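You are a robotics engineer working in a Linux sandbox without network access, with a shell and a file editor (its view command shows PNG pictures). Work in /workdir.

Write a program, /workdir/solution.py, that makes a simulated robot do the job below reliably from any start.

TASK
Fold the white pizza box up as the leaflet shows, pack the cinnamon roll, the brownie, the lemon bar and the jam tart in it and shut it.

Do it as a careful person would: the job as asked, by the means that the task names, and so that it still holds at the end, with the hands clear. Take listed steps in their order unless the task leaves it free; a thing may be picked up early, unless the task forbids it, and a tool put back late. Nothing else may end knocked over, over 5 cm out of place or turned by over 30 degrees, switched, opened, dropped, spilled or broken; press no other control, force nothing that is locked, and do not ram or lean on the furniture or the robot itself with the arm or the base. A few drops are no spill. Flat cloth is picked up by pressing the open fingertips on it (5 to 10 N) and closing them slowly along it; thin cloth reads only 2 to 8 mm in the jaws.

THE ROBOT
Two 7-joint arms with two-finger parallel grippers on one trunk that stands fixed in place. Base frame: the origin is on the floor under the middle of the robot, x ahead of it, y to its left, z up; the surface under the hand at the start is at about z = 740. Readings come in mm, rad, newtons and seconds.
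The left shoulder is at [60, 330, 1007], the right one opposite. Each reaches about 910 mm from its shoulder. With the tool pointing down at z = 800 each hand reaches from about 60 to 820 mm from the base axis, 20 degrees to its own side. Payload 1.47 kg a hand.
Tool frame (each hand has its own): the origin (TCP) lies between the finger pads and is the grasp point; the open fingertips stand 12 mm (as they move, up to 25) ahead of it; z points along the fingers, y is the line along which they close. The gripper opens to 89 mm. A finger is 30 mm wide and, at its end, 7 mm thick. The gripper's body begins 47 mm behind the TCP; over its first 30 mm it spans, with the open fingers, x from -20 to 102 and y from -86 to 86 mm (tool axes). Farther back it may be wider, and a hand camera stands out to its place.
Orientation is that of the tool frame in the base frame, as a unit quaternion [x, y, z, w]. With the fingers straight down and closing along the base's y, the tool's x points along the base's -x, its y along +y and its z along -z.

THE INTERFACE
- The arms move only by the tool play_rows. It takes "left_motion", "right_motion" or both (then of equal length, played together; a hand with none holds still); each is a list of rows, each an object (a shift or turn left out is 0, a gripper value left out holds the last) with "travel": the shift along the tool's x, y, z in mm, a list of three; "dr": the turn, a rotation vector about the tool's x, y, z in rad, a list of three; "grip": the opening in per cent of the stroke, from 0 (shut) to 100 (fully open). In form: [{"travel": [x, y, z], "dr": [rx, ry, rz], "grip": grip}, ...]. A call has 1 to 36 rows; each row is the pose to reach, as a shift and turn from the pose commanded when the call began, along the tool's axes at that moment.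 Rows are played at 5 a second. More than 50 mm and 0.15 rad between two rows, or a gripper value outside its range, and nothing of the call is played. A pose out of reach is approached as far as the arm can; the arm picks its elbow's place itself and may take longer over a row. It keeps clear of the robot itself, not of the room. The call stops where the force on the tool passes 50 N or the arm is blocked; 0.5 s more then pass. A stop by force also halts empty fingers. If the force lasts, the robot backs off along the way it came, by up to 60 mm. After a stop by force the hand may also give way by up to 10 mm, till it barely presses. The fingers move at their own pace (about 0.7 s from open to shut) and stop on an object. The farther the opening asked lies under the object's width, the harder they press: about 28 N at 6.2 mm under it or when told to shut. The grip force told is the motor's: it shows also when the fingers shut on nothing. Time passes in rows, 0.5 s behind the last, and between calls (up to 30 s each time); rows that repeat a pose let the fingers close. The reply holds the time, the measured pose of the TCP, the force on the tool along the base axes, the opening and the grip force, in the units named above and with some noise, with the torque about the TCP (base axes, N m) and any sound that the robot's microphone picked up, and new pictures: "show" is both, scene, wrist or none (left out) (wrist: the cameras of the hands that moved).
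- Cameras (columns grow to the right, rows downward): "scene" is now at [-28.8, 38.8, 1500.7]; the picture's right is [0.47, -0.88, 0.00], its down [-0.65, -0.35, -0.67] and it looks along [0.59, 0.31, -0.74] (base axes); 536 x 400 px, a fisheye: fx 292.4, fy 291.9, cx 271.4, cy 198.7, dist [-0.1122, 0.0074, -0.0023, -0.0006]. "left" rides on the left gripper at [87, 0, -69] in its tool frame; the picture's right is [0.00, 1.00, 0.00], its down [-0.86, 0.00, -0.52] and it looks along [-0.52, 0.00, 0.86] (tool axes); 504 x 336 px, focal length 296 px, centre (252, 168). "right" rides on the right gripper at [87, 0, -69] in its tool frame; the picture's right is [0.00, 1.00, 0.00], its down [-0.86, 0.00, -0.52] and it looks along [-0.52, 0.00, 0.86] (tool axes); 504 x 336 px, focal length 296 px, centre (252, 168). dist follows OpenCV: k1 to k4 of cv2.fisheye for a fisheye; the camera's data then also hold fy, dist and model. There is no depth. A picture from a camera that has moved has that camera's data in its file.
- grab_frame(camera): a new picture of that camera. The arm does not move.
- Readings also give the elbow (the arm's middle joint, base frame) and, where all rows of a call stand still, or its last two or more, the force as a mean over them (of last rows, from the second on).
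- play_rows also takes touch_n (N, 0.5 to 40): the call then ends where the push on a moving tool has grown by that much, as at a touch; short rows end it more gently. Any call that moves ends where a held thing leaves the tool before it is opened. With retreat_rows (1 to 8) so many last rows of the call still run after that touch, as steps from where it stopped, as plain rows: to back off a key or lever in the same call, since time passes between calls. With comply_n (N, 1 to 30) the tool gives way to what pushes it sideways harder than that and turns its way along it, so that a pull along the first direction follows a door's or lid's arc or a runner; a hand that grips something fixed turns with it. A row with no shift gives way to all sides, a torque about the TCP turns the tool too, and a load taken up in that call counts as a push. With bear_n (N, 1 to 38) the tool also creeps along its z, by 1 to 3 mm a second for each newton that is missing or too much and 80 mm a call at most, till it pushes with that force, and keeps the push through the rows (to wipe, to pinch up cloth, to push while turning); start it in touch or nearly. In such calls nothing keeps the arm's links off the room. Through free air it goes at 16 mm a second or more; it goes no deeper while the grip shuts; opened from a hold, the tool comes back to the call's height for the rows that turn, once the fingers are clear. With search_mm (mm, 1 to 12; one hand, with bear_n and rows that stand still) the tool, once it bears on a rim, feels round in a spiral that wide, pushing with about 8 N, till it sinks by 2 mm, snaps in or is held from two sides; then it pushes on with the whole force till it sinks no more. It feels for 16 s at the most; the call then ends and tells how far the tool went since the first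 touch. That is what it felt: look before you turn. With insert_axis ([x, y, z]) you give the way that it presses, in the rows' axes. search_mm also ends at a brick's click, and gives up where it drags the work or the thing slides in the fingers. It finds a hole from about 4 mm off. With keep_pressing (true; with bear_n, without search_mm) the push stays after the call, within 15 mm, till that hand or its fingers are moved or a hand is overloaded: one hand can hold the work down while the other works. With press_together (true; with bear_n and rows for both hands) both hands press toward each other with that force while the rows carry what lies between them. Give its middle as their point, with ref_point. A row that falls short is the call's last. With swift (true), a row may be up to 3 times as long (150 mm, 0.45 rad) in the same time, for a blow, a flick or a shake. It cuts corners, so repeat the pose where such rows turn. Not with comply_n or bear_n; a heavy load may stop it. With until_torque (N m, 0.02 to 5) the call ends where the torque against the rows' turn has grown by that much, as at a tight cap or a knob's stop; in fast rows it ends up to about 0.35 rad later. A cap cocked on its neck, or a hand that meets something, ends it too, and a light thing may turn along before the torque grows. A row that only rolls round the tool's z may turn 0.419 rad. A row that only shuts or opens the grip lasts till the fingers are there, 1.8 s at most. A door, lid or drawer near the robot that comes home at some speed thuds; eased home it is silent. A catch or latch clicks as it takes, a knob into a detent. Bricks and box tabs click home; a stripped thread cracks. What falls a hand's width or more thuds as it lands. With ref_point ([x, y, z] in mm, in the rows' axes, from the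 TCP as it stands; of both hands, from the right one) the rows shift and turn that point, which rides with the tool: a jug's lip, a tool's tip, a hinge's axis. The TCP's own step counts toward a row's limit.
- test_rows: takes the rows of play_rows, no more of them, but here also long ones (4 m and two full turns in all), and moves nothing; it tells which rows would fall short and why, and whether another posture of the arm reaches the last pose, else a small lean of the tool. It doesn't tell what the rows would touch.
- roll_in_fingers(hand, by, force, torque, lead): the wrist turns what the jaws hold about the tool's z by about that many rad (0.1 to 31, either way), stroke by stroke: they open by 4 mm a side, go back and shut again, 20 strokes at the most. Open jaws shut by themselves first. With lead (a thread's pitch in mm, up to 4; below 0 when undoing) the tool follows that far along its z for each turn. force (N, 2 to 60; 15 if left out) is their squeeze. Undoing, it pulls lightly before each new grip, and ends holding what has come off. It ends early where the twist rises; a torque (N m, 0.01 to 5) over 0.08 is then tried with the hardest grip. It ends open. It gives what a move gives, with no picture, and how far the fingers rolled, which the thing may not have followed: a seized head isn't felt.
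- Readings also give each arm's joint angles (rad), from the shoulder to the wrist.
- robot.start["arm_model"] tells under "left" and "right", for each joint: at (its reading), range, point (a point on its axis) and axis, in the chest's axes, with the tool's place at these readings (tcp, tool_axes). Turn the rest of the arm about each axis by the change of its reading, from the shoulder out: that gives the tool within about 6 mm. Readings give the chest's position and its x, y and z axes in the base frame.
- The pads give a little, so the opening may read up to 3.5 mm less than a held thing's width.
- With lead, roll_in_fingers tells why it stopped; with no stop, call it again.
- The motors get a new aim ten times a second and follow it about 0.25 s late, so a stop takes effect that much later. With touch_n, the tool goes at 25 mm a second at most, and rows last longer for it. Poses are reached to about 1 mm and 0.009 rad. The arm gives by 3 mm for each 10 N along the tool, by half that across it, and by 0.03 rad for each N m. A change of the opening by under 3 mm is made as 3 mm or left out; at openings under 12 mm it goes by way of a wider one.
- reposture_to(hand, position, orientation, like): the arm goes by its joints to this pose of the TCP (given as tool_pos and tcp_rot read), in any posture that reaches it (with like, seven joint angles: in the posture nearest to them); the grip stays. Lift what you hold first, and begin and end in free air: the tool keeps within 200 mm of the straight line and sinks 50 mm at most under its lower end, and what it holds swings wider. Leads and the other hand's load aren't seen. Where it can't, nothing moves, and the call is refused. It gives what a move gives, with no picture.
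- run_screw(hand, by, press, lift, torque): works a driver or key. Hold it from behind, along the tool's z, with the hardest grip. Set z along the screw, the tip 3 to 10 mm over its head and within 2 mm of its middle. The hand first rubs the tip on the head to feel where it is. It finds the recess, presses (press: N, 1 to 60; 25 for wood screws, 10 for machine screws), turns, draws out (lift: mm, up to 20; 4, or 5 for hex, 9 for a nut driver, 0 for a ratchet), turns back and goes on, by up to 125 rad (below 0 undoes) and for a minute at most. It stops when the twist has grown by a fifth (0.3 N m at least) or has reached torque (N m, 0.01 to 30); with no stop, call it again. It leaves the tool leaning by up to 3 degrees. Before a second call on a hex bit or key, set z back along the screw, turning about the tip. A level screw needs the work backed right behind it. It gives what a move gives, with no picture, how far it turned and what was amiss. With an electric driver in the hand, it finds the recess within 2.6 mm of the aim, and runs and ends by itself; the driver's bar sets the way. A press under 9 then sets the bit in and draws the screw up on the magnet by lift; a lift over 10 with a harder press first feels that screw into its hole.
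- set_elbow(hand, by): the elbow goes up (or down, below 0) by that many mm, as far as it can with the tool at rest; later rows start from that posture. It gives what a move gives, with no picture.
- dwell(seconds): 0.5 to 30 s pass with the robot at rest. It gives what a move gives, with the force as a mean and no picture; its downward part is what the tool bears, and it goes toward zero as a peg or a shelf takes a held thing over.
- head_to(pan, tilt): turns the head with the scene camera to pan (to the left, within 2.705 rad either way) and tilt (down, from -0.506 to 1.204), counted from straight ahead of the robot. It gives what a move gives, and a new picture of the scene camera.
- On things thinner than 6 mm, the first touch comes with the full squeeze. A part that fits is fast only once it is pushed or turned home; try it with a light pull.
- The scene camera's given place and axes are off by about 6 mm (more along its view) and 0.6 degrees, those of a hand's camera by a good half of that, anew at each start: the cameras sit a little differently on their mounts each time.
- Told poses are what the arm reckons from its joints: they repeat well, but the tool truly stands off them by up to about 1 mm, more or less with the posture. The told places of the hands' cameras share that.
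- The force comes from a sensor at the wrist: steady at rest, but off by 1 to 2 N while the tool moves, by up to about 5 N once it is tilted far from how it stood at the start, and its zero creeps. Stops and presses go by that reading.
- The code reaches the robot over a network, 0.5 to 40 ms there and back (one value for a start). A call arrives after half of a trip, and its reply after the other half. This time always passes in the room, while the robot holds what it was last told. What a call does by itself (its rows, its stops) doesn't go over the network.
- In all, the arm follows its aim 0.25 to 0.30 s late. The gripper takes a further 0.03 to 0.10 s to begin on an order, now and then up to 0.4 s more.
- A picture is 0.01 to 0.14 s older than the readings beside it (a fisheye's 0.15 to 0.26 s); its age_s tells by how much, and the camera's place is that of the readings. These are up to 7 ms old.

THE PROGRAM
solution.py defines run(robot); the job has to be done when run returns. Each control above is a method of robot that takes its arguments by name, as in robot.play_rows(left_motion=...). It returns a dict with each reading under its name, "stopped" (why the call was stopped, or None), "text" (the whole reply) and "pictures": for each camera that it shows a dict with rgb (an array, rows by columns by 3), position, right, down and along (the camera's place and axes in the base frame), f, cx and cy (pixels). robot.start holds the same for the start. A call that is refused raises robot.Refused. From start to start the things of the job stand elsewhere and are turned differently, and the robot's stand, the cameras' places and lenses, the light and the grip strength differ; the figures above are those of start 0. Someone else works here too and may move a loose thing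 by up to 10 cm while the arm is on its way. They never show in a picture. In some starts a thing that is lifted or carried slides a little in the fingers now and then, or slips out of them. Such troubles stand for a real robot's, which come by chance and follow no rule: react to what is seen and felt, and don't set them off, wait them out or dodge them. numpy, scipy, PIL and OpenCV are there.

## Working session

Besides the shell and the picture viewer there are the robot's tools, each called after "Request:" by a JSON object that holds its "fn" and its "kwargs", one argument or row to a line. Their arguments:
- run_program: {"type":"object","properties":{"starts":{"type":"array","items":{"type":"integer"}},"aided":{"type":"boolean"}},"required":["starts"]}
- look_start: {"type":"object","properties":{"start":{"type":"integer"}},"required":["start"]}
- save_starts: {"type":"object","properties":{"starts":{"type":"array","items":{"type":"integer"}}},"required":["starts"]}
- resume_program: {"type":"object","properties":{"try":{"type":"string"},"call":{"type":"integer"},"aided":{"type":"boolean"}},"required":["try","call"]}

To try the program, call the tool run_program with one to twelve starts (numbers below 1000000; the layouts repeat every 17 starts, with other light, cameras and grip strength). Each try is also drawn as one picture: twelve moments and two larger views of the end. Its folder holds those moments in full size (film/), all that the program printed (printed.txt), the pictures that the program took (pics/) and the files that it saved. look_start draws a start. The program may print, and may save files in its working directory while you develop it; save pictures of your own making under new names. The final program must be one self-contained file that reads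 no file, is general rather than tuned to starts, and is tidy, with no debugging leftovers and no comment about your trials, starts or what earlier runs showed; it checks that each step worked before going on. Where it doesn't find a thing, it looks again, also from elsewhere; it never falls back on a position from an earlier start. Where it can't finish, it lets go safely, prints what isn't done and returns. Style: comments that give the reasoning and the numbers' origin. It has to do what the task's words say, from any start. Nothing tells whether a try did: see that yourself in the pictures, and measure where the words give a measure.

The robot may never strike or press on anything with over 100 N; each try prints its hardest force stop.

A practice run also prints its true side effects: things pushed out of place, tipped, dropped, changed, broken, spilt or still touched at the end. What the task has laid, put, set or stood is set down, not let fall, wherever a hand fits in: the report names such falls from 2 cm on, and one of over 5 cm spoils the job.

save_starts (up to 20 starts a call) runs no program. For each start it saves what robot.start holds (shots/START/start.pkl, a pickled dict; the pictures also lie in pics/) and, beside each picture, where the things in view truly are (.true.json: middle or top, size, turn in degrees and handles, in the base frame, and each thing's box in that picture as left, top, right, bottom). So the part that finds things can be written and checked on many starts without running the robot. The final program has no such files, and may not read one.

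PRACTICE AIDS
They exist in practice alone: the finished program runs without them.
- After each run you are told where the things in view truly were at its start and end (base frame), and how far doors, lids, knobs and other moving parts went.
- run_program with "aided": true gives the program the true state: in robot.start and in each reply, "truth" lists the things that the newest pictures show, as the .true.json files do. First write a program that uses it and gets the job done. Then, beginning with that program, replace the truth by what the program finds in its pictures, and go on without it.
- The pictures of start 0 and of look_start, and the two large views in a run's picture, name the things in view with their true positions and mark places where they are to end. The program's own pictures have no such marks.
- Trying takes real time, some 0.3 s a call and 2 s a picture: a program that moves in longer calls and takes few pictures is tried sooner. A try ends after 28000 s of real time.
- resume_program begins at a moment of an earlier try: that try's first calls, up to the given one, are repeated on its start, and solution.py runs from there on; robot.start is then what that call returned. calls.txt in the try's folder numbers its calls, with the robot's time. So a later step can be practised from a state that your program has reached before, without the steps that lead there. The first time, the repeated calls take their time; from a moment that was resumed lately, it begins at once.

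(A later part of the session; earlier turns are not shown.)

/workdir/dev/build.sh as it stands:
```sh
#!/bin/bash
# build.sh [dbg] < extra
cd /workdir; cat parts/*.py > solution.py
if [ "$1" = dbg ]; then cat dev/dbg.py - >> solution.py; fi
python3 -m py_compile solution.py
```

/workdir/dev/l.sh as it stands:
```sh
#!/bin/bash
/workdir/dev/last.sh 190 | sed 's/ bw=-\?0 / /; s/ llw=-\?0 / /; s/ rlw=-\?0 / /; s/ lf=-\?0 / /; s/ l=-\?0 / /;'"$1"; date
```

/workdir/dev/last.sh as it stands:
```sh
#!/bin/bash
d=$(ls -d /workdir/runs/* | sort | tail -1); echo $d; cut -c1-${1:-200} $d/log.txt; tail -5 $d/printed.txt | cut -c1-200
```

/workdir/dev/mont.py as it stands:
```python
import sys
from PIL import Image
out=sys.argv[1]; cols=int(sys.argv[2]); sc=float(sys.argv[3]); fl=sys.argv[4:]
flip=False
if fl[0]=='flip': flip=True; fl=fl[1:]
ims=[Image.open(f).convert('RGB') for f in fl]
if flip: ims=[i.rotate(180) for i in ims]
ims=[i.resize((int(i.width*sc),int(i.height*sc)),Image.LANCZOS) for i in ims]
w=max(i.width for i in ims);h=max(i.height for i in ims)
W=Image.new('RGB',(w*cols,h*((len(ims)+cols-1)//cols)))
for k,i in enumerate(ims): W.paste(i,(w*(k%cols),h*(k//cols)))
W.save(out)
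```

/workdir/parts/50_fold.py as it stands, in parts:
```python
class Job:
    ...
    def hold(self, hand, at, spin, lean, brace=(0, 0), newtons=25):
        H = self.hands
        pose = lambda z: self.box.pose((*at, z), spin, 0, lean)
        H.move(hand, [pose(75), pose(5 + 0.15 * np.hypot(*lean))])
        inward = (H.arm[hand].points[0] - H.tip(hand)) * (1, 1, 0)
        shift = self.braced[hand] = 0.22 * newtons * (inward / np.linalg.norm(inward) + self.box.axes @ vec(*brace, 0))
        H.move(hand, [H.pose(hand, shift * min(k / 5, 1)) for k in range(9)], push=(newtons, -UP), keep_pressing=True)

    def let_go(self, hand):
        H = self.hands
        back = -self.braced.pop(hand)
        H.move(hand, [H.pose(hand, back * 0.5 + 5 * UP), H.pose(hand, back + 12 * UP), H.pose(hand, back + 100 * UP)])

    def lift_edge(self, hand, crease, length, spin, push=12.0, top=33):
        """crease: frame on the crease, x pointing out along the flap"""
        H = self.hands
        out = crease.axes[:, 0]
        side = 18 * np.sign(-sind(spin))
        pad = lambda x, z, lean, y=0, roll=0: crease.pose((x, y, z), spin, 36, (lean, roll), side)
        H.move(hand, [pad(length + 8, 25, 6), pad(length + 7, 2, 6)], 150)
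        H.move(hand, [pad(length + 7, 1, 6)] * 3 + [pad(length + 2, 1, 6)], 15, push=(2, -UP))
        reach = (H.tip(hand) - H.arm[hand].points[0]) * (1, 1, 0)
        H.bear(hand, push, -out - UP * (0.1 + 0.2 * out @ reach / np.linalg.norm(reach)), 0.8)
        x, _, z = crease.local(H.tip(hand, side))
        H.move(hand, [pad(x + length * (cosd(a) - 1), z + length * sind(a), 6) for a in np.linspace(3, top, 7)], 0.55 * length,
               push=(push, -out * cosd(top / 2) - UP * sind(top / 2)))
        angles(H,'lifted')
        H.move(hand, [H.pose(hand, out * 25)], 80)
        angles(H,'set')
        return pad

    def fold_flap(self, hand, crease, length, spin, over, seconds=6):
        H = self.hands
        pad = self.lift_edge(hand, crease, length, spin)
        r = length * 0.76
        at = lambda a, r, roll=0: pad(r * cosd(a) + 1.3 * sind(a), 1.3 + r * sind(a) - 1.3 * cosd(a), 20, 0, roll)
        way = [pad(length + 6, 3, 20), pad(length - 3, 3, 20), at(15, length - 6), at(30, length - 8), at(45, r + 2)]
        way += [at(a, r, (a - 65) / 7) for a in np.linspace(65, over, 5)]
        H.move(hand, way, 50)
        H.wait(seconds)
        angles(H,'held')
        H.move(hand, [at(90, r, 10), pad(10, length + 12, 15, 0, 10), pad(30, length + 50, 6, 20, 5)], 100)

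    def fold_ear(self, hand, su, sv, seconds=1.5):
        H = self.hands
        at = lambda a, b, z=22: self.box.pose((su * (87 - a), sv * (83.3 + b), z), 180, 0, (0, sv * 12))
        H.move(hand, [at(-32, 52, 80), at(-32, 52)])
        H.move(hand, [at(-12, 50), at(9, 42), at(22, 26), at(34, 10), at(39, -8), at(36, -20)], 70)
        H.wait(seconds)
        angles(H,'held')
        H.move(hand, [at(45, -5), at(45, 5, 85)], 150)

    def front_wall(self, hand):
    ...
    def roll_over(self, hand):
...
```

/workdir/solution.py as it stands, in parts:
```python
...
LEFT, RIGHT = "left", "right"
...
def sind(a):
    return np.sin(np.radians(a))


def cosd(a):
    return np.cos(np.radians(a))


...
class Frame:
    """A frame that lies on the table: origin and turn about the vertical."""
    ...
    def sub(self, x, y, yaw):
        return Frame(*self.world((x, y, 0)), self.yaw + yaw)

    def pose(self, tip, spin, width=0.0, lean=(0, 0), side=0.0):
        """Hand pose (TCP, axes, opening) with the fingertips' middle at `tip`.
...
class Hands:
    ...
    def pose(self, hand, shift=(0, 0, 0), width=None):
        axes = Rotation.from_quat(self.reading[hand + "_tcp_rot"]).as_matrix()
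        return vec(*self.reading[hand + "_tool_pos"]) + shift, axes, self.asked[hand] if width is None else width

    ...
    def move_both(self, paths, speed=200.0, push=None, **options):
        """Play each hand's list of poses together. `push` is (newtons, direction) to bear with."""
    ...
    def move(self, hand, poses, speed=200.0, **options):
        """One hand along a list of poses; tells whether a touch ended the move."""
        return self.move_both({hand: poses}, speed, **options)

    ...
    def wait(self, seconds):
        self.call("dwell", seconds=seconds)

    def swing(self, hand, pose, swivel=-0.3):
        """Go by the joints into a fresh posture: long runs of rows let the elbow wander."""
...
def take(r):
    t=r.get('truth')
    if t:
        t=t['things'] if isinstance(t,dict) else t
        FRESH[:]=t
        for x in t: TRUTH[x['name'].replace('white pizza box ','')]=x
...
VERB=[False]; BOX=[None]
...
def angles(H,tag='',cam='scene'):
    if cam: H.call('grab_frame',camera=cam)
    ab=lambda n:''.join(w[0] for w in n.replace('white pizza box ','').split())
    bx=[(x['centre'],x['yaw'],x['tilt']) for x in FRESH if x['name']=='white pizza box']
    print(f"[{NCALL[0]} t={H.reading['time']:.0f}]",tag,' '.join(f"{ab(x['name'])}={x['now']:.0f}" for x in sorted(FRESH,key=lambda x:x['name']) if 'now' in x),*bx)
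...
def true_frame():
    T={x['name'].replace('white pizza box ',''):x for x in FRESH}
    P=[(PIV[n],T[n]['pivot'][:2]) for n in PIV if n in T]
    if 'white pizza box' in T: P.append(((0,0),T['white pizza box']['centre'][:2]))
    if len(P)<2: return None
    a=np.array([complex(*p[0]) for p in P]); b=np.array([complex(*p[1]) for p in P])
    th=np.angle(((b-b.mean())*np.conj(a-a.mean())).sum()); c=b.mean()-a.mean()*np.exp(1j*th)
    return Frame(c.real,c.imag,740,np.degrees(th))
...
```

View /workdir/dev/a.png

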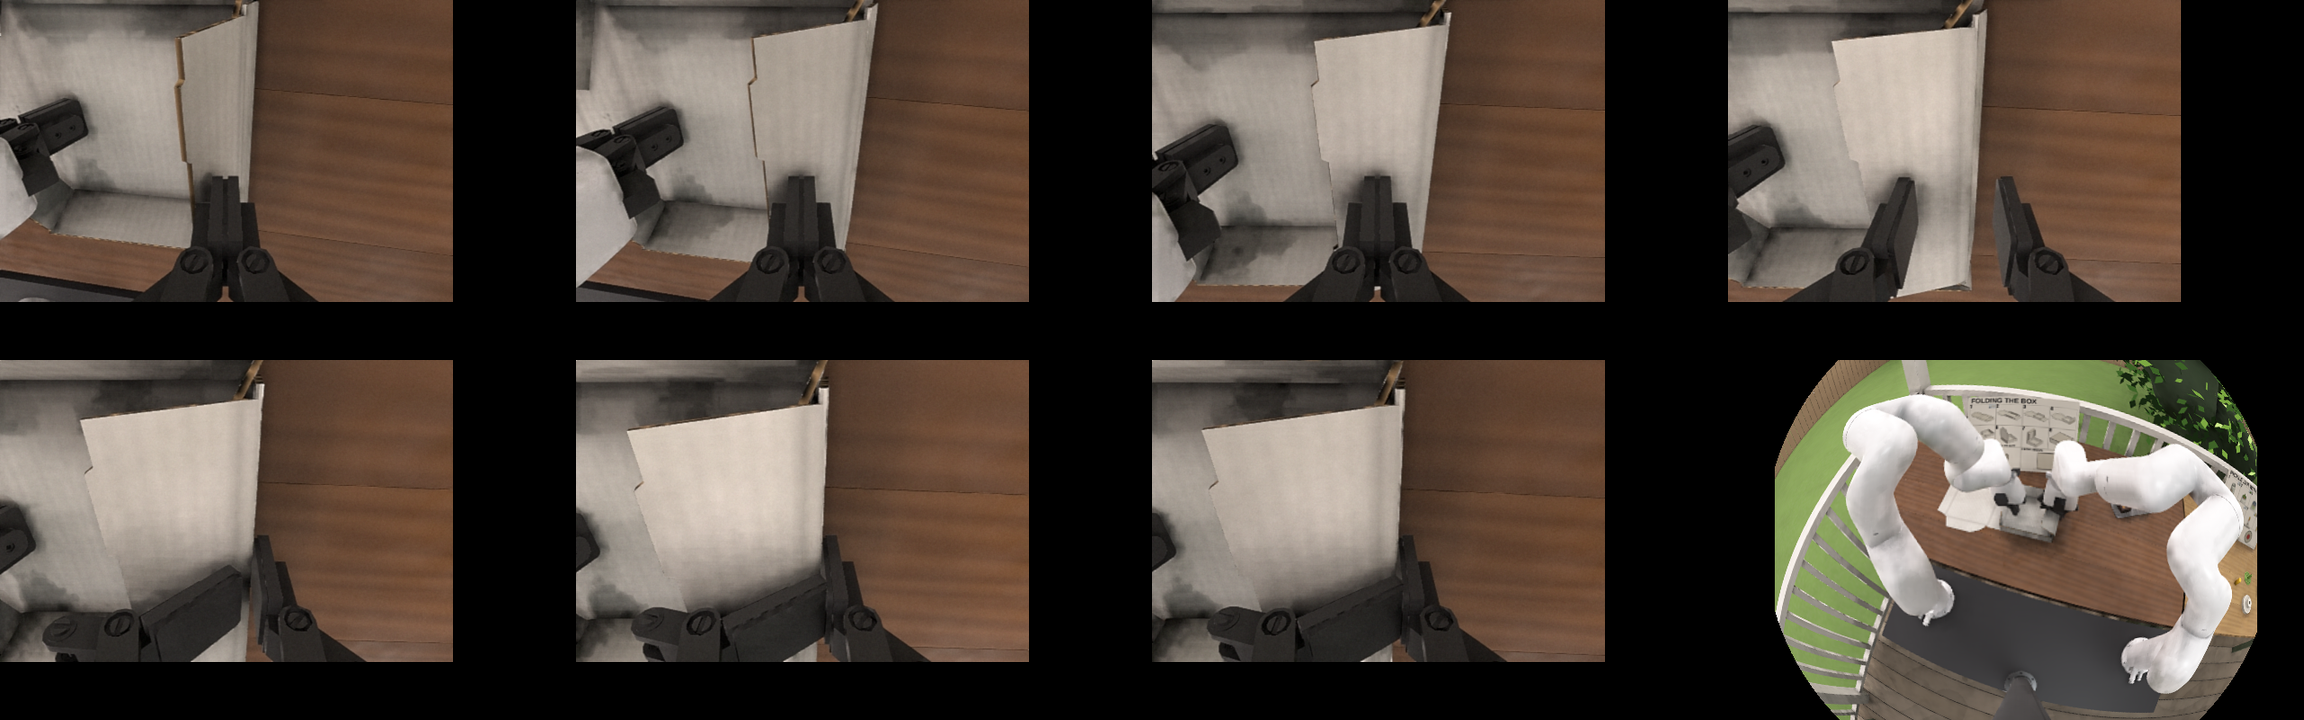

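```bash
cd /workdir; python3 - <<'E'
s=open('parts/50_fold.py').read()
s=s.replace("pad = lambda x, z, lean, y=0, roll=0: crease.pose((x, y, z), spin, 36, (lean, roll), side)","pad = lambda x, z, lean, y=0, roll=0, w=36: crease.pose((x, y, z), spin, w, (lean, roll), side * w / 36)")
a=s.index("        at = lambda a, r, roll=0"); b=s.index("    def fold_ear")
s=s[:a]+'''        at = lambda a, r, lean=20, roll=0, w=36: pad(r * cosd(a) + 1.3 * sind(a), 1.3 + r * sind(a) - 1.3 * cosd(a), lean, 0, roll, w)
        way = [pad(length + 6, 3, 20), pad(length - 3, 3, 20), at(15, length - 6), at(30, length - 8), at(45, r + 2), at(65, r)]
        way += [at(a, r, 20 - 5 * t, 14 * t, 36 - 12 * t) for t, a in zip(np.linspace(0.2, 1, 5), np.linspace(85, over, 5))]
        H.move(hand, way, 50)
        H.wait(seconds)
        angles(H,'held')
        H.move(hand, [at(120, r, 20, 10, 24), at(85, r, 20, 10, 30), pad(15, length + 12, 15, 0, 10), pad(30, length + 50, 6, 20, 5)], 100)

'''+s[b:]
s=s.replace("        angles(H,'lifted')\n","").replace("        H.wait(seconds)\n        angles(H,'held')\n        H.move(hand, [at(45, -5)","        H.wait(seconds)\n        H.move(hand, [at(45, -5)")
open('parts/50_fold.py','w').write(s)
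E
dev/build.sh dbg <<'E'
def run(robot):
    take(robot.start); J=Job(robot); H=J.hands
    def loc(cam='scene'):
        angles(H,cam=cam); J.box=BOX[0]=true_frame() or J.box; return J.box
    B=J.box=BOX[0]=Frame(433,136,740,2)
    cr=B.sub(-81.4,0,180).sub(0,10,0)
    H.swing(RIGHT,cr.pose((55,60,120),-90,36,(6,0)))
    H.swing(LEFT,B.pose((40,15,90),190,0,(20,20))); J.hold(LEFT,(40,15),190,(20,20),(-1,0))
    B=loc(); cr=B.sub(-81.4,0,180).sub(0,10,0)
    J.fold_flap(RIGHT,cr,47.5,-90,151,7); 
    J.let_go(LEFT); B=loc()
    cr=B.sub(81.4,0,0).sub(0,10,0)
    H.swing(LEFT,cr.pose((55,60,120),270,36,(6,0)))
    H.swing(RIGHT,B.pose((-25,-15,100),-180,0,(-8,-28)),-.7); J.hold(RIGHT,(-25,-15),-180,(-8,-28),(1,0))
    B=loc(); cr=B.sub(81.4,0,0).sub(0,10,0)
    J.fold_flap(LEFT,cr,47.5,270,151,7); 
    J.let_go(RIGHT); B=loc()
    H.swing(LEFT,B.pose((119,135,100),180,0,(0,12)))
    H.swing(RIGHT,B.pose((0,-50,100),180,0,(0,-15)))
    J.hold(RIGHT,(0,-50),180,(0,-15))
    for su in (1,-1): J.fold_ear(LEFT,su,1)
    J.let_go(RIGHT)
    H.move_both({RIGHT:[B.pose((-119,-135,100),180,0,(0,-12))],LEFT:[B.pose((0,55,100),180,0,(0,15))]})
    B=loc()
    J.hold(LEFT,(0,55),180,(0,15),(0,-1))
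    for su in (-1,1): J.fold_ear(RIGHT,su,-1)
    H.move(RIGHT,[B.pose((0,-180,90),180,36,(0,-6))])
    B=loc()
    J.front_wall(RIGHT)
    VERB[0]=True
    J.roll_over(RIGHT)
    J.let_go(LEFT); loc()
E
sed -i 's/at(-32, 52, 80), at(-32, 52)/at(-55, 52, 80), at(-55, 52)/' solution.py parts/50_fold.py
```

```text
(no output)
```

Request:
{"fn": "resume_program", "kwargs": {
  "try": "runs/014_start2",
  "call": 7,
  "aided": true
}}

```text
start 2: the program ran to its end; ended at 173 s after 90 calls; force stops 0; side effects: none; picture: runs/022_start2/film.png
truly, at the start (base frame, mm): white pizza box middle [435.0, 121.0, 741.0], turned 8.0 degrees; cinnamon roll middle [687.0, -223.0, 758.0], turned -152.0 degrees; white pizza box inside top [434.0, 122.0, 743.0], turned 8.0 degrees; brownie middle [582.0, -182.0, 755.0], turned -147.0 degrees; lemon bar middle [646.0, -148.0, 755.0], turned -156.0 degrees; jam tart middle [623.0, -257.0, 754.0], turned -152.0 degrees; white pizza box front wall middle [450.0, 12.0, 741.0], turned to -0.0 degrees (shut 90.0, open 0.0); white pizza box right side middle [539.0, 135.0, 741.0], turned to 0.0 degrees (shut 90.0, open 0.0); white pizza box wall top middle [453.0, -15.0, 741.0], turned to -0.0 degrees (shut 90.0, open 0.0); white pizza box right front ear middle [554.0, 24.0, 741.0], turned to -0.0 degrees (shut 90.0, open 0.0); white pizza box left side middle [330.0, 106.0, 741.0], turned to 0.0 degrees (shut 90.0, open 0.0); white pizza box inner wall middle [457.0, -41.0, 741.0], turned to 0.0 degrees (shut 90.0, open 0.0); white pizza box left front ear middle [346.0, -5.0, 741.0], turned to -0.0 degrees (shut 90.0, open 0.0); white pizza box back wall middle [420.0, 230.0, 741.0], turned to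 -0.0 degrees (shut 90.0, open 0.0); white pizza box right back ear middle [524.0, 244.0, 741.0], turned to 0.0 degrees (shut 90.0, open 0.0); white pizza box left back ear middle [316.0, 215.0, 741.0], turned to 0.0 degrees (shut 90.0, open 0.0)
truly, at the end (base frame, mm): white pizza box middle [437.0, 135.0, 742.0], turned 3.0 degrees; white pizza box inside top [437.0, 137.0, 743.0], turned 3.0 degrees; brownie middle [582.0, -182.0, 755.0], turned -147.0 degrees; lemon bar middle [646.0, -148.0, 755.0], turned -156.0 degrees; jam tart middle [623.0, -257.0, 754.0], turned -152.0 degrees; white pizza box inner wall middle [442.0, 38.0, 801.0], turned to 31.4 degrees (shut 90.0, open 0.0); white pizza box wall top middle [443.0, 20.0, 782.0], turned to 53.8 degrees (shut 90.0, open 0.0); white pizza box front wall middle [443.0, 34.0, 760.0], turned to 51.5 degrees (shut 90.0, open 0.0); white pizza box right front ear middle [497.0, 51.0, 768.0], turned to 81.9 degrees (shut 90.0, open 0.0); white pizza box left back ear middle [375.0, 219.0, 767.0], turned to 81.3 degrees (shut 90.0, open 0.0); white pizza box back wall middle [431.0, 245.0, 742.0], turned to -0.0 degrees (shut 90.0, open 0.0); white pizza box right side middle [521.0, 140.0, 765.0], turned to 83.1 degrees (shut 90.0, open 0.0); white pizza box left side middle [354.0, 130.0, 765.0], turned to 85.6 degrees (shut 90.0, open 0.0); white pizza box lid middle [425.0, 350.0, 741.0], turned to 0.0 degrees (shut 90.0, open 0.0); white pizza box right lid wing middle [520.0, 359.0, 742.0], turned to 0.0 degrees (shut 90.0, open 0.0); white pizza box left lid wing middle [329.0, 348.0, 742.0], turned to 0.0 degrees (shut 90.0, open 0.0)
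truly, parts that move: white pizza box front wall turns from 90 (shut) to 0 (open) degrees: -0 at the start, -0 to 94.4 on the way, 51.5 at the end; white pizza box right side turns from 90 (shut) to 0 (open) degrees: 0 at the start, 0 to 141 on the way, 83.1 at the end; white pizza box wall top turns from 90 (shut) to 0 (open) degrees: -0 at the start, -1.5 to 98.2 on the way, 53.8 at the end; white pizza box right front ear turns from 90 (shut) to 0 (open) degrees: -0 at the start, -0.4 to 142.8 on the way, 81.9 at the end; white pizza box left side turns from 90 (shut) to 0 (open) degrees: 0 at the start, 0 to 144.8 on the way, 85.6 at the end; white pizza box inner wall turns from 90 (shut) to 0 (open) degrees: 0 at the start, -1.1 to 61.6 on the way, 31.4 at the end; white pizza box left front ear turns from 90 (shut) to 0 (open) degrees: -0 at the start, -24.2 to 148.8 on the way, 100.8 at the end; white pizza box back wall turns from 90 (shut) to 0 (open) degrees: -0 at the start, -0 to -0 on the way, -0 at the end
```

```bash
cd /workdir; dev/l.sh 's/l tip .* r tip/r tip/'; python3 dev/mont.py dev/a.png 4 0.9 $(ls runs/022_start2/pics/*right.png | tail -7) runs/022_start2/film/$(ls runs/022_start2/film | tail -1)
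```

```text
/workdir/runs/022_start2
[4 t=27]  fw=0 iw=-0 lbe=0 lfe=0 ls=0 rbe=0 rs=0 wt=0 ([433.0, 136.0, 741.0], 2.0, 0)
[9 t=35] set fw=0 iw=-0 lbe=0 lfe=-0 ls=7 rbe=0 rs=0 wt=0 ([436.0, 136.0, 741.0], 3.0, 0)
[11 t=47] held fw=0 iw=-0 lbe=-24 lfe=-24 ls=145 rbe=0 rs=0 wt=0 ([436.0, 136.0, 741.0], 3.0, 0)
[13 t=52]  fw=0 iw=-0 lbe=-10 lfe=-10 ls=85 rbe=0 rs=0 wt=0 ([435.0, 136.0, 742.0], 3.0, 0)
[17 t=63]  fw=0 iw=-0 lbe=-10 lfe=-10 ls=85 rbe=0 rs=0 wt=0 ([436.0, 137.0, 741.0], 3.0, 0)
[22 t=70] set fw=0 iw=-0 lbe=-10 lfe=-10 ls=85 rbe=0 rs=12 wt=0 ([436.0, 137.0, 741.0], 3.0, 0)
[24 t=82] held fw=0 iw=-0 lbe=-10 lfe=-10 ls=85 rbe=-14 rs=141 wt=0 ([436.0, 137.0, 741.0], 3.0, 0)
[26 t=86]  fw=0 iw=-0 lbe=-10 lfe=-10 ls=85 rbe=-0 rs=83 wt=0 ([436.0, 137.0, 742.0], 3.0, 0)
[40 t=116]  fw=0 iw=-0 lfe=-10 ls=80 rfe=-0 rs=77 wt=0 ([436.0, 137.0, 742.0], 3.0, 0)
[51 t=141]  fw=0 iw=-0 lfe=82 ls=80 rs=77 wt=0 ([437.0, 135.0, 741.0], 3.0, 0)
[56 t=150] set fw=5 iw=-1 lfe=82 ls=80 rs=77 wt=-2 ([437.0, 135.0, 741.0], 3.0, 0)
[57 t=154] up fw=92 iw=7 lfe=103 ls=80 rs=77 wt=12 ([438.0, 135.0, 741.0], 3.0, 0)
[58 t=156] sprung fw=38 iw=1 lfe=82 ls=80 rs=77 wt=3 ([438.0, 135.0, 741.0], 3.0, 0)
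     59 roll_over:269 t=157 gap 170 r tip [  -0.5 -191.1   46. ] F [-0.1  0.  -0.1] w 0.0 
     60 roll_over:270 t=160 gap 69 r tip [  0.7 -77.9  87.5] F [ 0.2 -2.5 -0.2] w 0.0 
[60 t=160] a fw=92 iw=9 lbe=81 ls=79 rbe=80 rfe=98 rs=77 wt=13 ([438.0, 134.0, 741.0], 3.0, 0)
     61 roll_over:272 t=161 gap 44 r tip [  1.1 -53.9  75. ] F [-0.1 -3.8  1.4] w 0.0 
[61 t=161] b fw=94 iw=13 lbe=81 ls=79 rbe=80 rfe=110 rs=77 wt=38 ([438.0, 134.0, 741.0], 3.0, 0)
     62 roll_over:274 t=162 gap 26 r tip [  1.2 -50.6  60.1] F [-0.4  1.1  5.7] w 0.0 
[62 t=162] c fw=92 iw=14 lbe=81 ls=82 rfe=109 rs=82 wt=62 ([438.0, 134.0, 741.0], 3.0, 0)
     63 roll_over:276 t=165 gap 29 r tip [  1.1 -71.   57.7] F [-0.7  0.2  6.4] w 40.4 
[63 t=165] open fw=92 iw=14 lbe=81 ls=83 rfe=109 rs=83 wt=66 ([438.0, 134.0, 741.0], 3.0, 0)
     64 roll_over:278 t=166 gap 27 r tip [  1.3 -69.1  40. ] F [-4.6 -4.8 15.4] w 34.0 
[64 t=166] 120 fw=91 iw=24 lbe=81 ls=92 rs=92 wt=87 ([438.0, 134.0, 741.0], 3.0, 0)
     65 roll_over:280 t=167 gap 33 r tip [  2.1 -74.   25.6] F [-0.  -0.7  6.9] w 25.6 
[65 t=167] 150 fw=91 iw=46 lbe=81 ls=91 rfe=92 rs=91 wt=98 ([438.0, 134.0, 741.0], 3.0, 0)
     66 roll_over:282 t=169 gap 39 r tip [  2.2 -77.9  24.6] F [-2.  -0.5 15. ] w 19.2 
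[66 t=169] 180 fw=89 iw=61 lbe=81 ls=90 rfe=90 rs=91 wt=97 ([438.0, 134.0, 741.0], 3.0, 0)
     67 roll_over:284 t=170 gap 36 r tip [  1.2 -79.6  18.8] F [1.2 2.6 4.4] w 26.4 
     68 roll_over:285 t=172 gap 52 r tip [  0.3 -83.6  80.7] F [ 0.3 -0.   0.2] w 25.6 
     69 let_go:216 t=173 gap 45 l tip [ 0.5 56.6 91.5] F [ 0.1  0.4 -0.3] w 0.0 
[69 t=173]  fw=52 iw=31 lbe=81 ls=86 rfe=82 rs=83 wt=54 ([437.0, 135.0, 742.0], 3.0, 0)
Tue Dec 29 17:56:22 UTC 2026
```

View /workdir/dev/a.png

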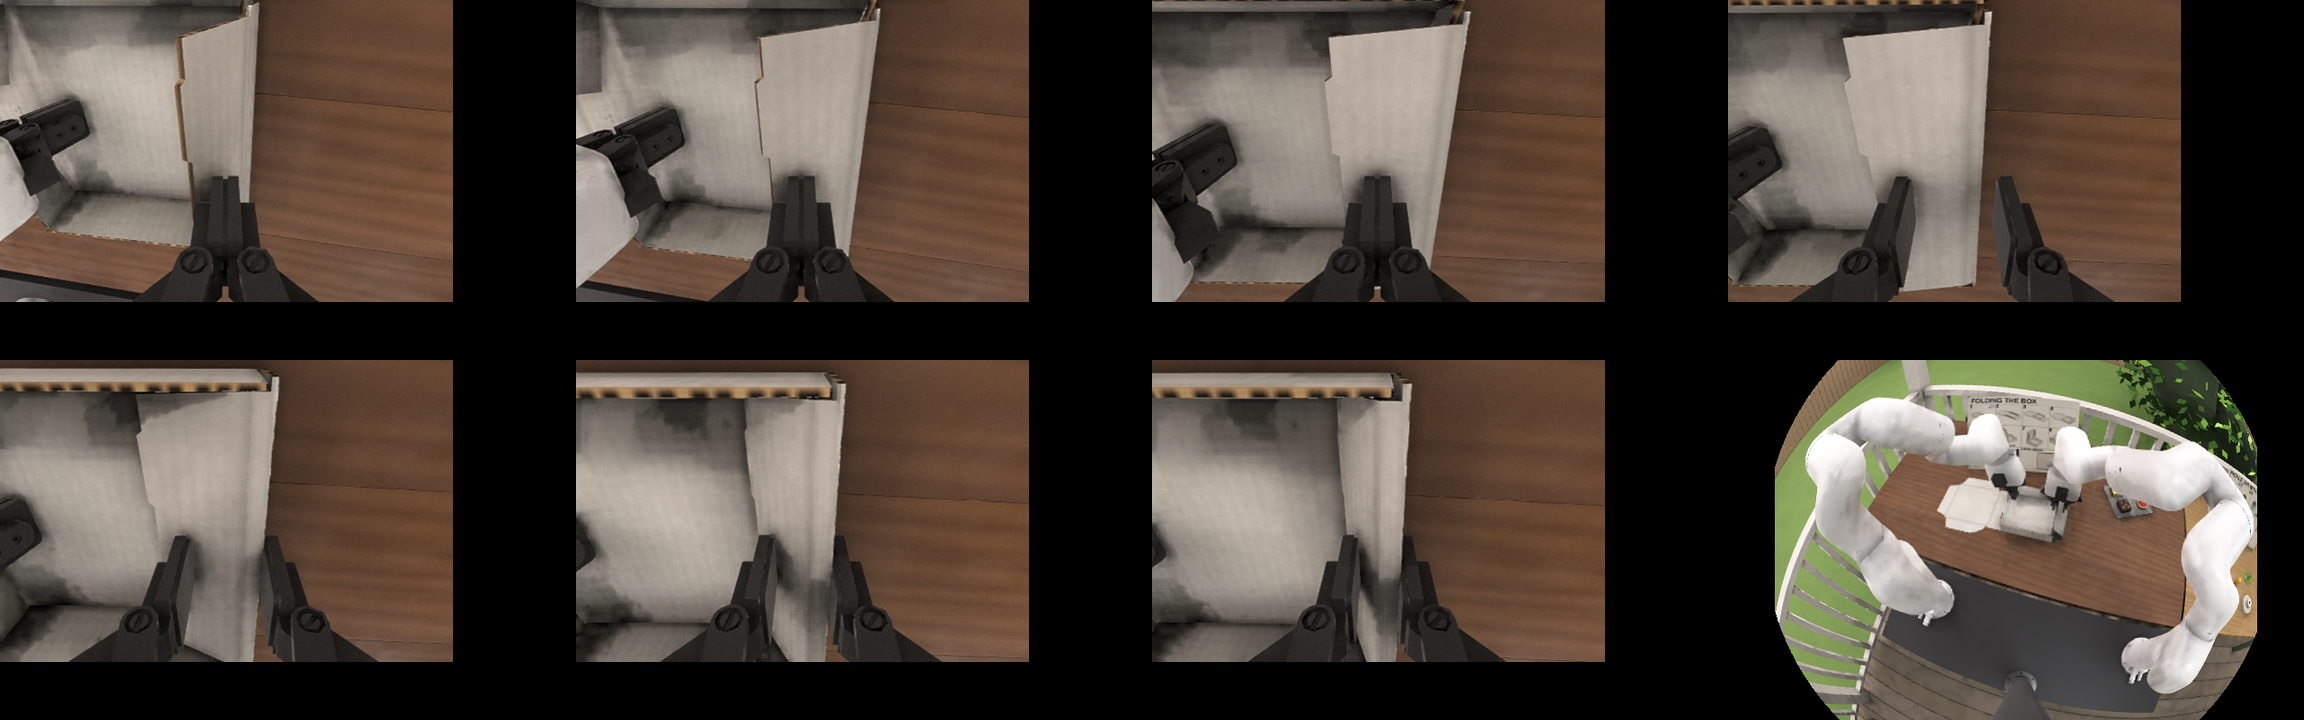

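```bash
cd /workdir; tail -16 runs/022_start2/calls.txt; grep -E "fold_flap|lift_edge" runs/022_start2/calls.log | sed 's/w [0-9.]*//g' | cut -c1-150
```

```text
82 161.1 s play_rows
83 161.1 s grab_frame
84 162.5 s play_rows
85 162.5 s grab_frame
86 164.9 s play_rows
87 164.9 s grab_frame
88 166.4 s play_rows
89 166.4 s grab_frame
90 167.4 s play_rows
91 167.4 s grab_frame
92 168.6 s play_rows
93 168.6 s grab_frame
94 170.4 s play_rows
95 171.8 s play_rows
96 173.4 s play_rows
97 173.4 s grab_frame
5 lift_edge:224 t=29 gap 96 l tip [39.5 14.9  8. ] F [ 5.1 -1.6 24.2]  r tip [-117.7   -9.8    3.7] F [0.1 0.4 0. ]  
6 lift_edge:225 t=30 gap 93 l tip [39.5 15.   8. ] F [ 5.1 -1.7 24.2]  r tip [-114.    -9.7    3.9] F [-1.  -0.1  2.3]  
7 lift_edge:227 t=32 gap 87 l tip [39.5 15.   8. ] F [ 5.5 -1.7 23.7]  r tip [-109.4   -9.8    3.5] F [-11.3  -2.8   6.6]  
8 lift_edge:229 t=34 gap 78 l tip [40.  15.5  8. ] F [ 6.3 -1.5 24.8]  r tip [-100.7  -11.2   26.3] F [-10.4  -0.9  -0.2]  
9 lift_edge:231 t=35 gap 93 l tip [39.9 15.5  8. ] F [ 6.1 -1.3 25.1]  r tip [-117.7  -10.3   28.8] F [ 0.1 -0.1 -0.2]  
10 fold_flap:242 t=40 gap 54 l tip [39.9 15.6  8. ] F [ 6.2 -1.3 24.8]  r tip [-41.8  -8.2  30. ] F [-7.  -2.  11.4]  
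11 fold_flap:243 t=47 gap 52 l tip [39.8 15.6  8. ] F [ 6.1 -1.1 25. ]  r tip [-41.   -8.1  29. ] F [-5.7 -0.5  9.7]  
12 fold_flap:245 t=50 gap 94 l tip [39.7 15.7  8. ] F [ 5.4 -0.9 25.3]  r tip [-93.4 -29.6  98.1] F [ 0.1  0.1 -0.3]  
18 lift_edge:224 t=64 gap 43 l tip [118.   10.4   2.9] F [ 0.1  0.1 -0.3]  r tip [-24.3 -14.7   6.4] F [-7.8 -2.1 24.7]  
19 lift_edge:225 t=66 gap 39 l tip [113.3  10.2   2.5] F [1.1 0.5 1.3]  r tip [-24.3 -14.6   6.4] F [-7.9 -2.1 24.9]  
20 lift_edge:227 t=67 gap 36 l tip [109.1   9.8   2.2] F [ 9.6 -0.5  1.5]  r tip [-24.2 -14.6   6.4] F [-7.9 -2.2 24.9]  
21 lift_edge:229 t=69 gap 36 l tip [100.6  10.5  28. ] F [10.8  0.4  1. ]  r tip [-24.5 -14.5   6.4] F [-8.3 -2.1 25.3]  
22 lift_edge:231 t=70 gap 44 l tip [118.5  10.1  24.1] F [ 0.   0.  -0.2]  r tip [-24.5 -14.5   6.4] F [-8.1 -1.7 24.6]  
23 fold_flap:242 t=74 gap 39 l tip [45.8  9.8 30.4] F [ 5.1  0.  10. ]  r tip [-24.4 -14.4   6.4] F [-8.3 -2.2 25.2]  
24 fold_flap:243 t=82 gap 38 l tip [44.5 10.  29.5] F [4.1 0.7 8.7]  r tip [-24.3 -14.4   6.4] F [-8.1 -2.  24.9]  
25 fold_flap:245 t=84 gap 67 l tip [93.6 29.9 99.2] F [ 0.   0.2 -0.4]  r tip [-24.2 -14.4   6.4] F [-6.4 -1.4 24.2]  
52 lift_edge:224 t=143 gap 133 l tip [ 0.3 54.2  2.8] F [-0.4  4.1 22.6]  r tip [   0.4 -173.5    3.9] F [ 0.4 -0.   0.7]  
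53 lift_edge:225 t=144 gap 128 l tip [ 0.3 54.2  2.8] F [-0.7  4.4 23.4]  r tip [   0.  -169.1    3.5] F [ 0.1 -1.9  2.5]  
54 lift_edge:227 t=146 gap 124 l tip [ 0.4 54.1  2.8] F [-2.9  4.4 26.4]  r tip [  -0.1 -165.3    3.8] F [-1.  -5.4  3.8]  
55 lift_edge:229 t=149 gap 106 l tip [ 0.4 54.1  2.8] F [-2.   4.  24.1]  r tip [   0.3 -137.    66.9] F [ 0.2 -0.2  0.1]  
56 lift_edge:231 t=150 gap 130 l tip [ 0.4 54.1  2.8] F [-1.8  4.1 23.8]  r tip [  -0.3 -161.4   67.8] F [ 0.3 -0.1  0.1]  
```

```bash
cd /workdir; ls; ls parts dev runs; cat parts/10_geom.py parts/20_motion.py
```

```text
__pycache__
dev
parts
pics
runs
shots
solution.py
start0
dev:
a.png
b.png
build.sh
dbg.py
fing.py
hinge.py
kin.py
l.sh
last.sh
lib0.py
lib1.py
logp.py
m0.png
m1.png
mk.sh
mont.py
off.py
rect.py
sim.py
t1.py
tab.py
tops.py

parts:
10_geom.py
20_motion.py
50_fold.py

runs:
002_start1
003_start0
004_start2
005_start2
006_start2
007_start2
008_start2
009_start2
010_start2
011_start2
012_start2
013_start6
014_start2
015_start2
016_start2
017_start2
018_start2
019_start2
020_start2
021_start2
022_start2
import cv2
import numpy as np
from scipy import ndimage
from scipy.optimize import least_squares
from scipy.spatial.transform import Rotation

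LEFT, RIGHT = "left", "right"
UP = np.array([0.0, 0.0, 1.0])
DOWN = np.diag([-1.0, 1.0, -1.0])  # tool axes with the fingers down and the camera toward the robot
STROKE = 88.9                      # the gripper's full opening


class Trouble(Exception):
    """A step did not work out."""


def vec(*a):
    return np.array(a, float)


def sind(a):
    return np.sin(np.radians(a))


def cosd(a):
    return np.cos(np.radians(a))


def wrap(a):
    return (a + 180.0) % 360.0 - 180.0


def turn(axis, degrees):
    """Rotation matrix about an axis."""
    x, y, z = np.asarray(axis, float) / np.linalg.norm(axis)
    k = np.array([[0, -z, y], [z, 0, -x], [-y, x, 0]])
    return np.eye(3) + sind(degrees) * k + (1 - cosd(degrees)) * k @ k


def finger_reach(width):
    """How far the fingertips stand ahead of the TCP: they ride on 54.8 mm parallel links."""
    return np.sqrt(54.8 ** 2 - (width / 2 - 9) ** 2) - 29.7


class Frame:
    """A frame that lies on the table: origin and turn about the vertical."""

    def __init__(self, x, y, z, yaw):
        self.origin, self.yaw, self.axes = vec(x, y, z), float(yaw), turn(UP, yaw)

    def world(self, p):
        return np.asarray(p, float) @ self.axes.T + self.origin

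    def local(self, p):
        return (np.asarray(p, float) - self.origin) @ self.axes

    def sub(self, x, y, yaw):
        return Frame(*self.world((x, y, 0)), self.yaw + yaw)

    def pose(self, tip, spin, width=0.0, lean=(0, 0), side=0.0):
        """Hand pose (TCP, axes, opening) with the fingertips' middle at `tip`.

        The hand is spun by `spin` degrees from DOWN and leans toward +x, +y by `lean` degrees.
        With `side`, the point placed at `tip` lies that far along the closing line instead."""
        tilt = np.hypot(*lean)
        axes = self.axes @ (turn((-lean[1], lean[0], 0), tilt) if tilt else np.eye(3)) @ turn(UP, spin) @ DOWN
        return self.world(tip) - axes @ vec(0, side, finger_reach(width)), axes, width


# ---------------------------------------------------------------- the arms

class Arm:
    """One arm's kinematics, from the model that the robot gives at the start."""

    def __init__(self, start, hand):
        model = start["arm_model"][hand]
        chest, at = np.array(start["chest axes"]).T, np.array(start["chest position"])
        self.mirror = 1 if hand == RIGHT else -1
        self.zero, self.limits = np.array(model["at"]), np.array(model["range"])
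        self.points = np.array(model["point"]) @ chest.T + at
        self.joint_axes = np.array(model["axis"]) @ chest.T
        self.tcp = chest @ model["tcp"] + at
        self.tool = Rotation.from_matrix(chest @ np.array(model["tool_axes"]).T).as_matrix()

    def forward(self, q):
        rot, shift, points, axes = np.eye(3), np.zeros(3), [], []
        for point, axis, angle in zip(self.points, self.joint_axes, np.degrees(q - self.zero)):
            points.append(rot @ point + shift)
            axes.append(rot @ axis)
            step = turn(axis, angle)
            shift, rot = shift + rot @ (point - step @ point), rot @ step
        return rot @ self.tcp + shift, rot @ self.tool, np.array(points), np.array(axes)

    def posture(self, pose, swivel=-0.3):
        """Joint angles for a pose with the elbow up and a little out, or None if out of reach."""
        place, axes = pose[:2]
        bearing = self.mirror * np.arctan2(*(place - self.points[0])[1::-1])
        spin = np.arctan2(-axes[0, 1], axes[1, 1]) * self.mirror
        for twist in (swivel, swivel + 0.5, swivel - 0.5):
            q = vec(bearing - twist, 0.4, twist, 1.7, 0, 1.2, bearing - spin - np.pi)
            for _ in range(60):
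                at, rot, points, joint_axes = self.forward(q)
                error = np.r_[(place - at) / 300, Rotation.from_matrix(axes @ rot.T).as_rotvec()]
                if np.abs(error).max() < 1e-3:
                    break
                jac = np.vstack([np.cross(joint_axes, at - points).T / 300, joint_axes.T]) * (1, 1, .2, 1, 1, 1, 1)
                step = jac.T @ np.linalg.solve(jac @ jac.T + 1e-3 * np.eye(6), error) * (1, 1, .2, 1, 1, 1, 1)
                q += step * min(1.0, 0.3 / np.abs(step).max())
            q[6] = np.radians(wrap(np.degrees(q[6])))
            if np.abs(error).max() < 2e-3 and min((q - self.limits[:, 0]).min(), (self.limits[:, 1] - q).min()) > 0.12:
                return q
        return None


class Hands:
    """Moves the hands along absolute poses, and keeps the newest readings."""

    def __init__(self, robot):
        self.robot, self.reading = robot, dict(robot.start)
        self.arm = {h: Arm(robot.start, h) for h in (LEFT, RIGHT)}
        self.asked = {h: robot.start[h + "_grip_width"] for h in (LEFT, RIGHT)}
        self.aim = {}  # the pose last commanded, where known: under load the hand stands some mm off it

    def call(self, name, **args):
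        reply = getattr(self.robot, name)(**args)
        self.reading.update(reply)
        return reply

    def pose(self, hand, shift=(0, 0, 0), width=None):
        axes = Rotation.from_quat(self.reading[hand + "_tcp_rot"]).as_matrix()
        return vec(*self.reading[hand + "_tool_pos"]) + shift, axes, self.asked[hand] if width is None else width

    def opening(self, hand):
        return self.reading[hand + "_grip_width"]

    def tip(self, hand, side=0.0):
        place, axes, _ = self.pose(hand)
        return place + axes @ vec(0, side, finger_reach(self.opening(hand)))

    def force(self, hand):
        return vec(*self.reading[hand + "_force"])

    def move_both(self, paths, speed=200.0, push=None, **options):
        """Play each hand's list of poses together. `push` is (newtons, direction) to bear with."""
        starts = {h: self.aim[h] if h in self.aim and np.linalg.norm(self.force(h)) > 1.5 else self.pose(h) for h in paths}
        self.aim = {}
        dense = {h: [] for h in paths}
        last = dict(starts)
        for targets in zip(*paths.values()):
            legs = {h: (last[h], t, Rotation.from_matrix(last[h][1].T @ t[1]).as_rotvec()) for h, t in zip(paths, targets)}
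            # five rows a second, each within the 50 mm and 0.15 rad that a row may take
            count = int(np.ceil(max(max(np.linalg.norm(b[0] - a[0]) / min(speed / 5, 45), np.linalg.norm(r) / 0.13, 1)
                                    for a, b, r in legs.values())))
            for h, (a, b, r) in legs.items():
                for t in np.arange(1, count + 1) / count:
                    dense[h].append((a[0] + (b[0] - a[0]) * t, a[1] @ Rotation.from_rotvec(r * t).as_matrix(),
                                     a[2] + (b[2] - a[2]) * t))
                last[h] = b
        total = len(dense[next(iter(paths))])
        for first in range(0, total, 36):
            args = dict(options)
            for h, (place, axes, _) in starts.items():
                chunk = dense[h][first:first + 36]
                args[h + "_motion"] = [{"travel": (axes.T @ (p - place)).tolist(),
                                        "dr": Rotation.from_matrix(axes.T @ r).as_rotvec().tolist(),
                                        "grip": float(np.clip(100 * w / STROKE, 0, 100))} for p, r, w in chunk]
                if push:
                    args.update(bear_n=push[0], insert_axis=(axes.T @ push[1] / np.linalg.norm(push[1])).tolist())
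                starts[h], self.asked[h] = chunk[-1], chunk[-1][2]
            reply = self.call("play_rows", **args)
            if reply["stopped"]:
                if "touch_n" in options and "as was asked" in reply["stopped"]:
                    return True
                raise Trouble(reply["stopped"])
        self.aim = {} if push else starts
        return False

    def move(self, hand, poses, speed=200.0, **options):
        """One hand along a list of poses; tells whether a touch ended the move."""
        return self.move_both({hand: poses}, speed, **options)

    def bear(self, hand, newtons, direction, seconds, keep=False):
        options = {"keep_pressing": True} if keep else {}
        self.move(hand, [self.pose(hand)] * int(seconds * 5), push=(newtons, direction), **options)

    def wait(self, seconds):
        self.call("dwell", seconds=seconds)

    def swing(self, hand, pose, swivel=-0.3):
        """Go by the joints into a fresh posture: long runs of rows let the elbow wander."""
        joints = self.arm[hand].posture(pose, swivel)
        if joints is None:
            raise Trouble("the %s hand does not reach %s" % (hand, pose[0].round()))
        self.aim = {}
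        self.call("reposture_to", hand=hand, position=pose[0].tolist(),
                  orientation=Rotation.from_matrix(pose[1]).as_quat().tolist(), like=joints.tolist())
```

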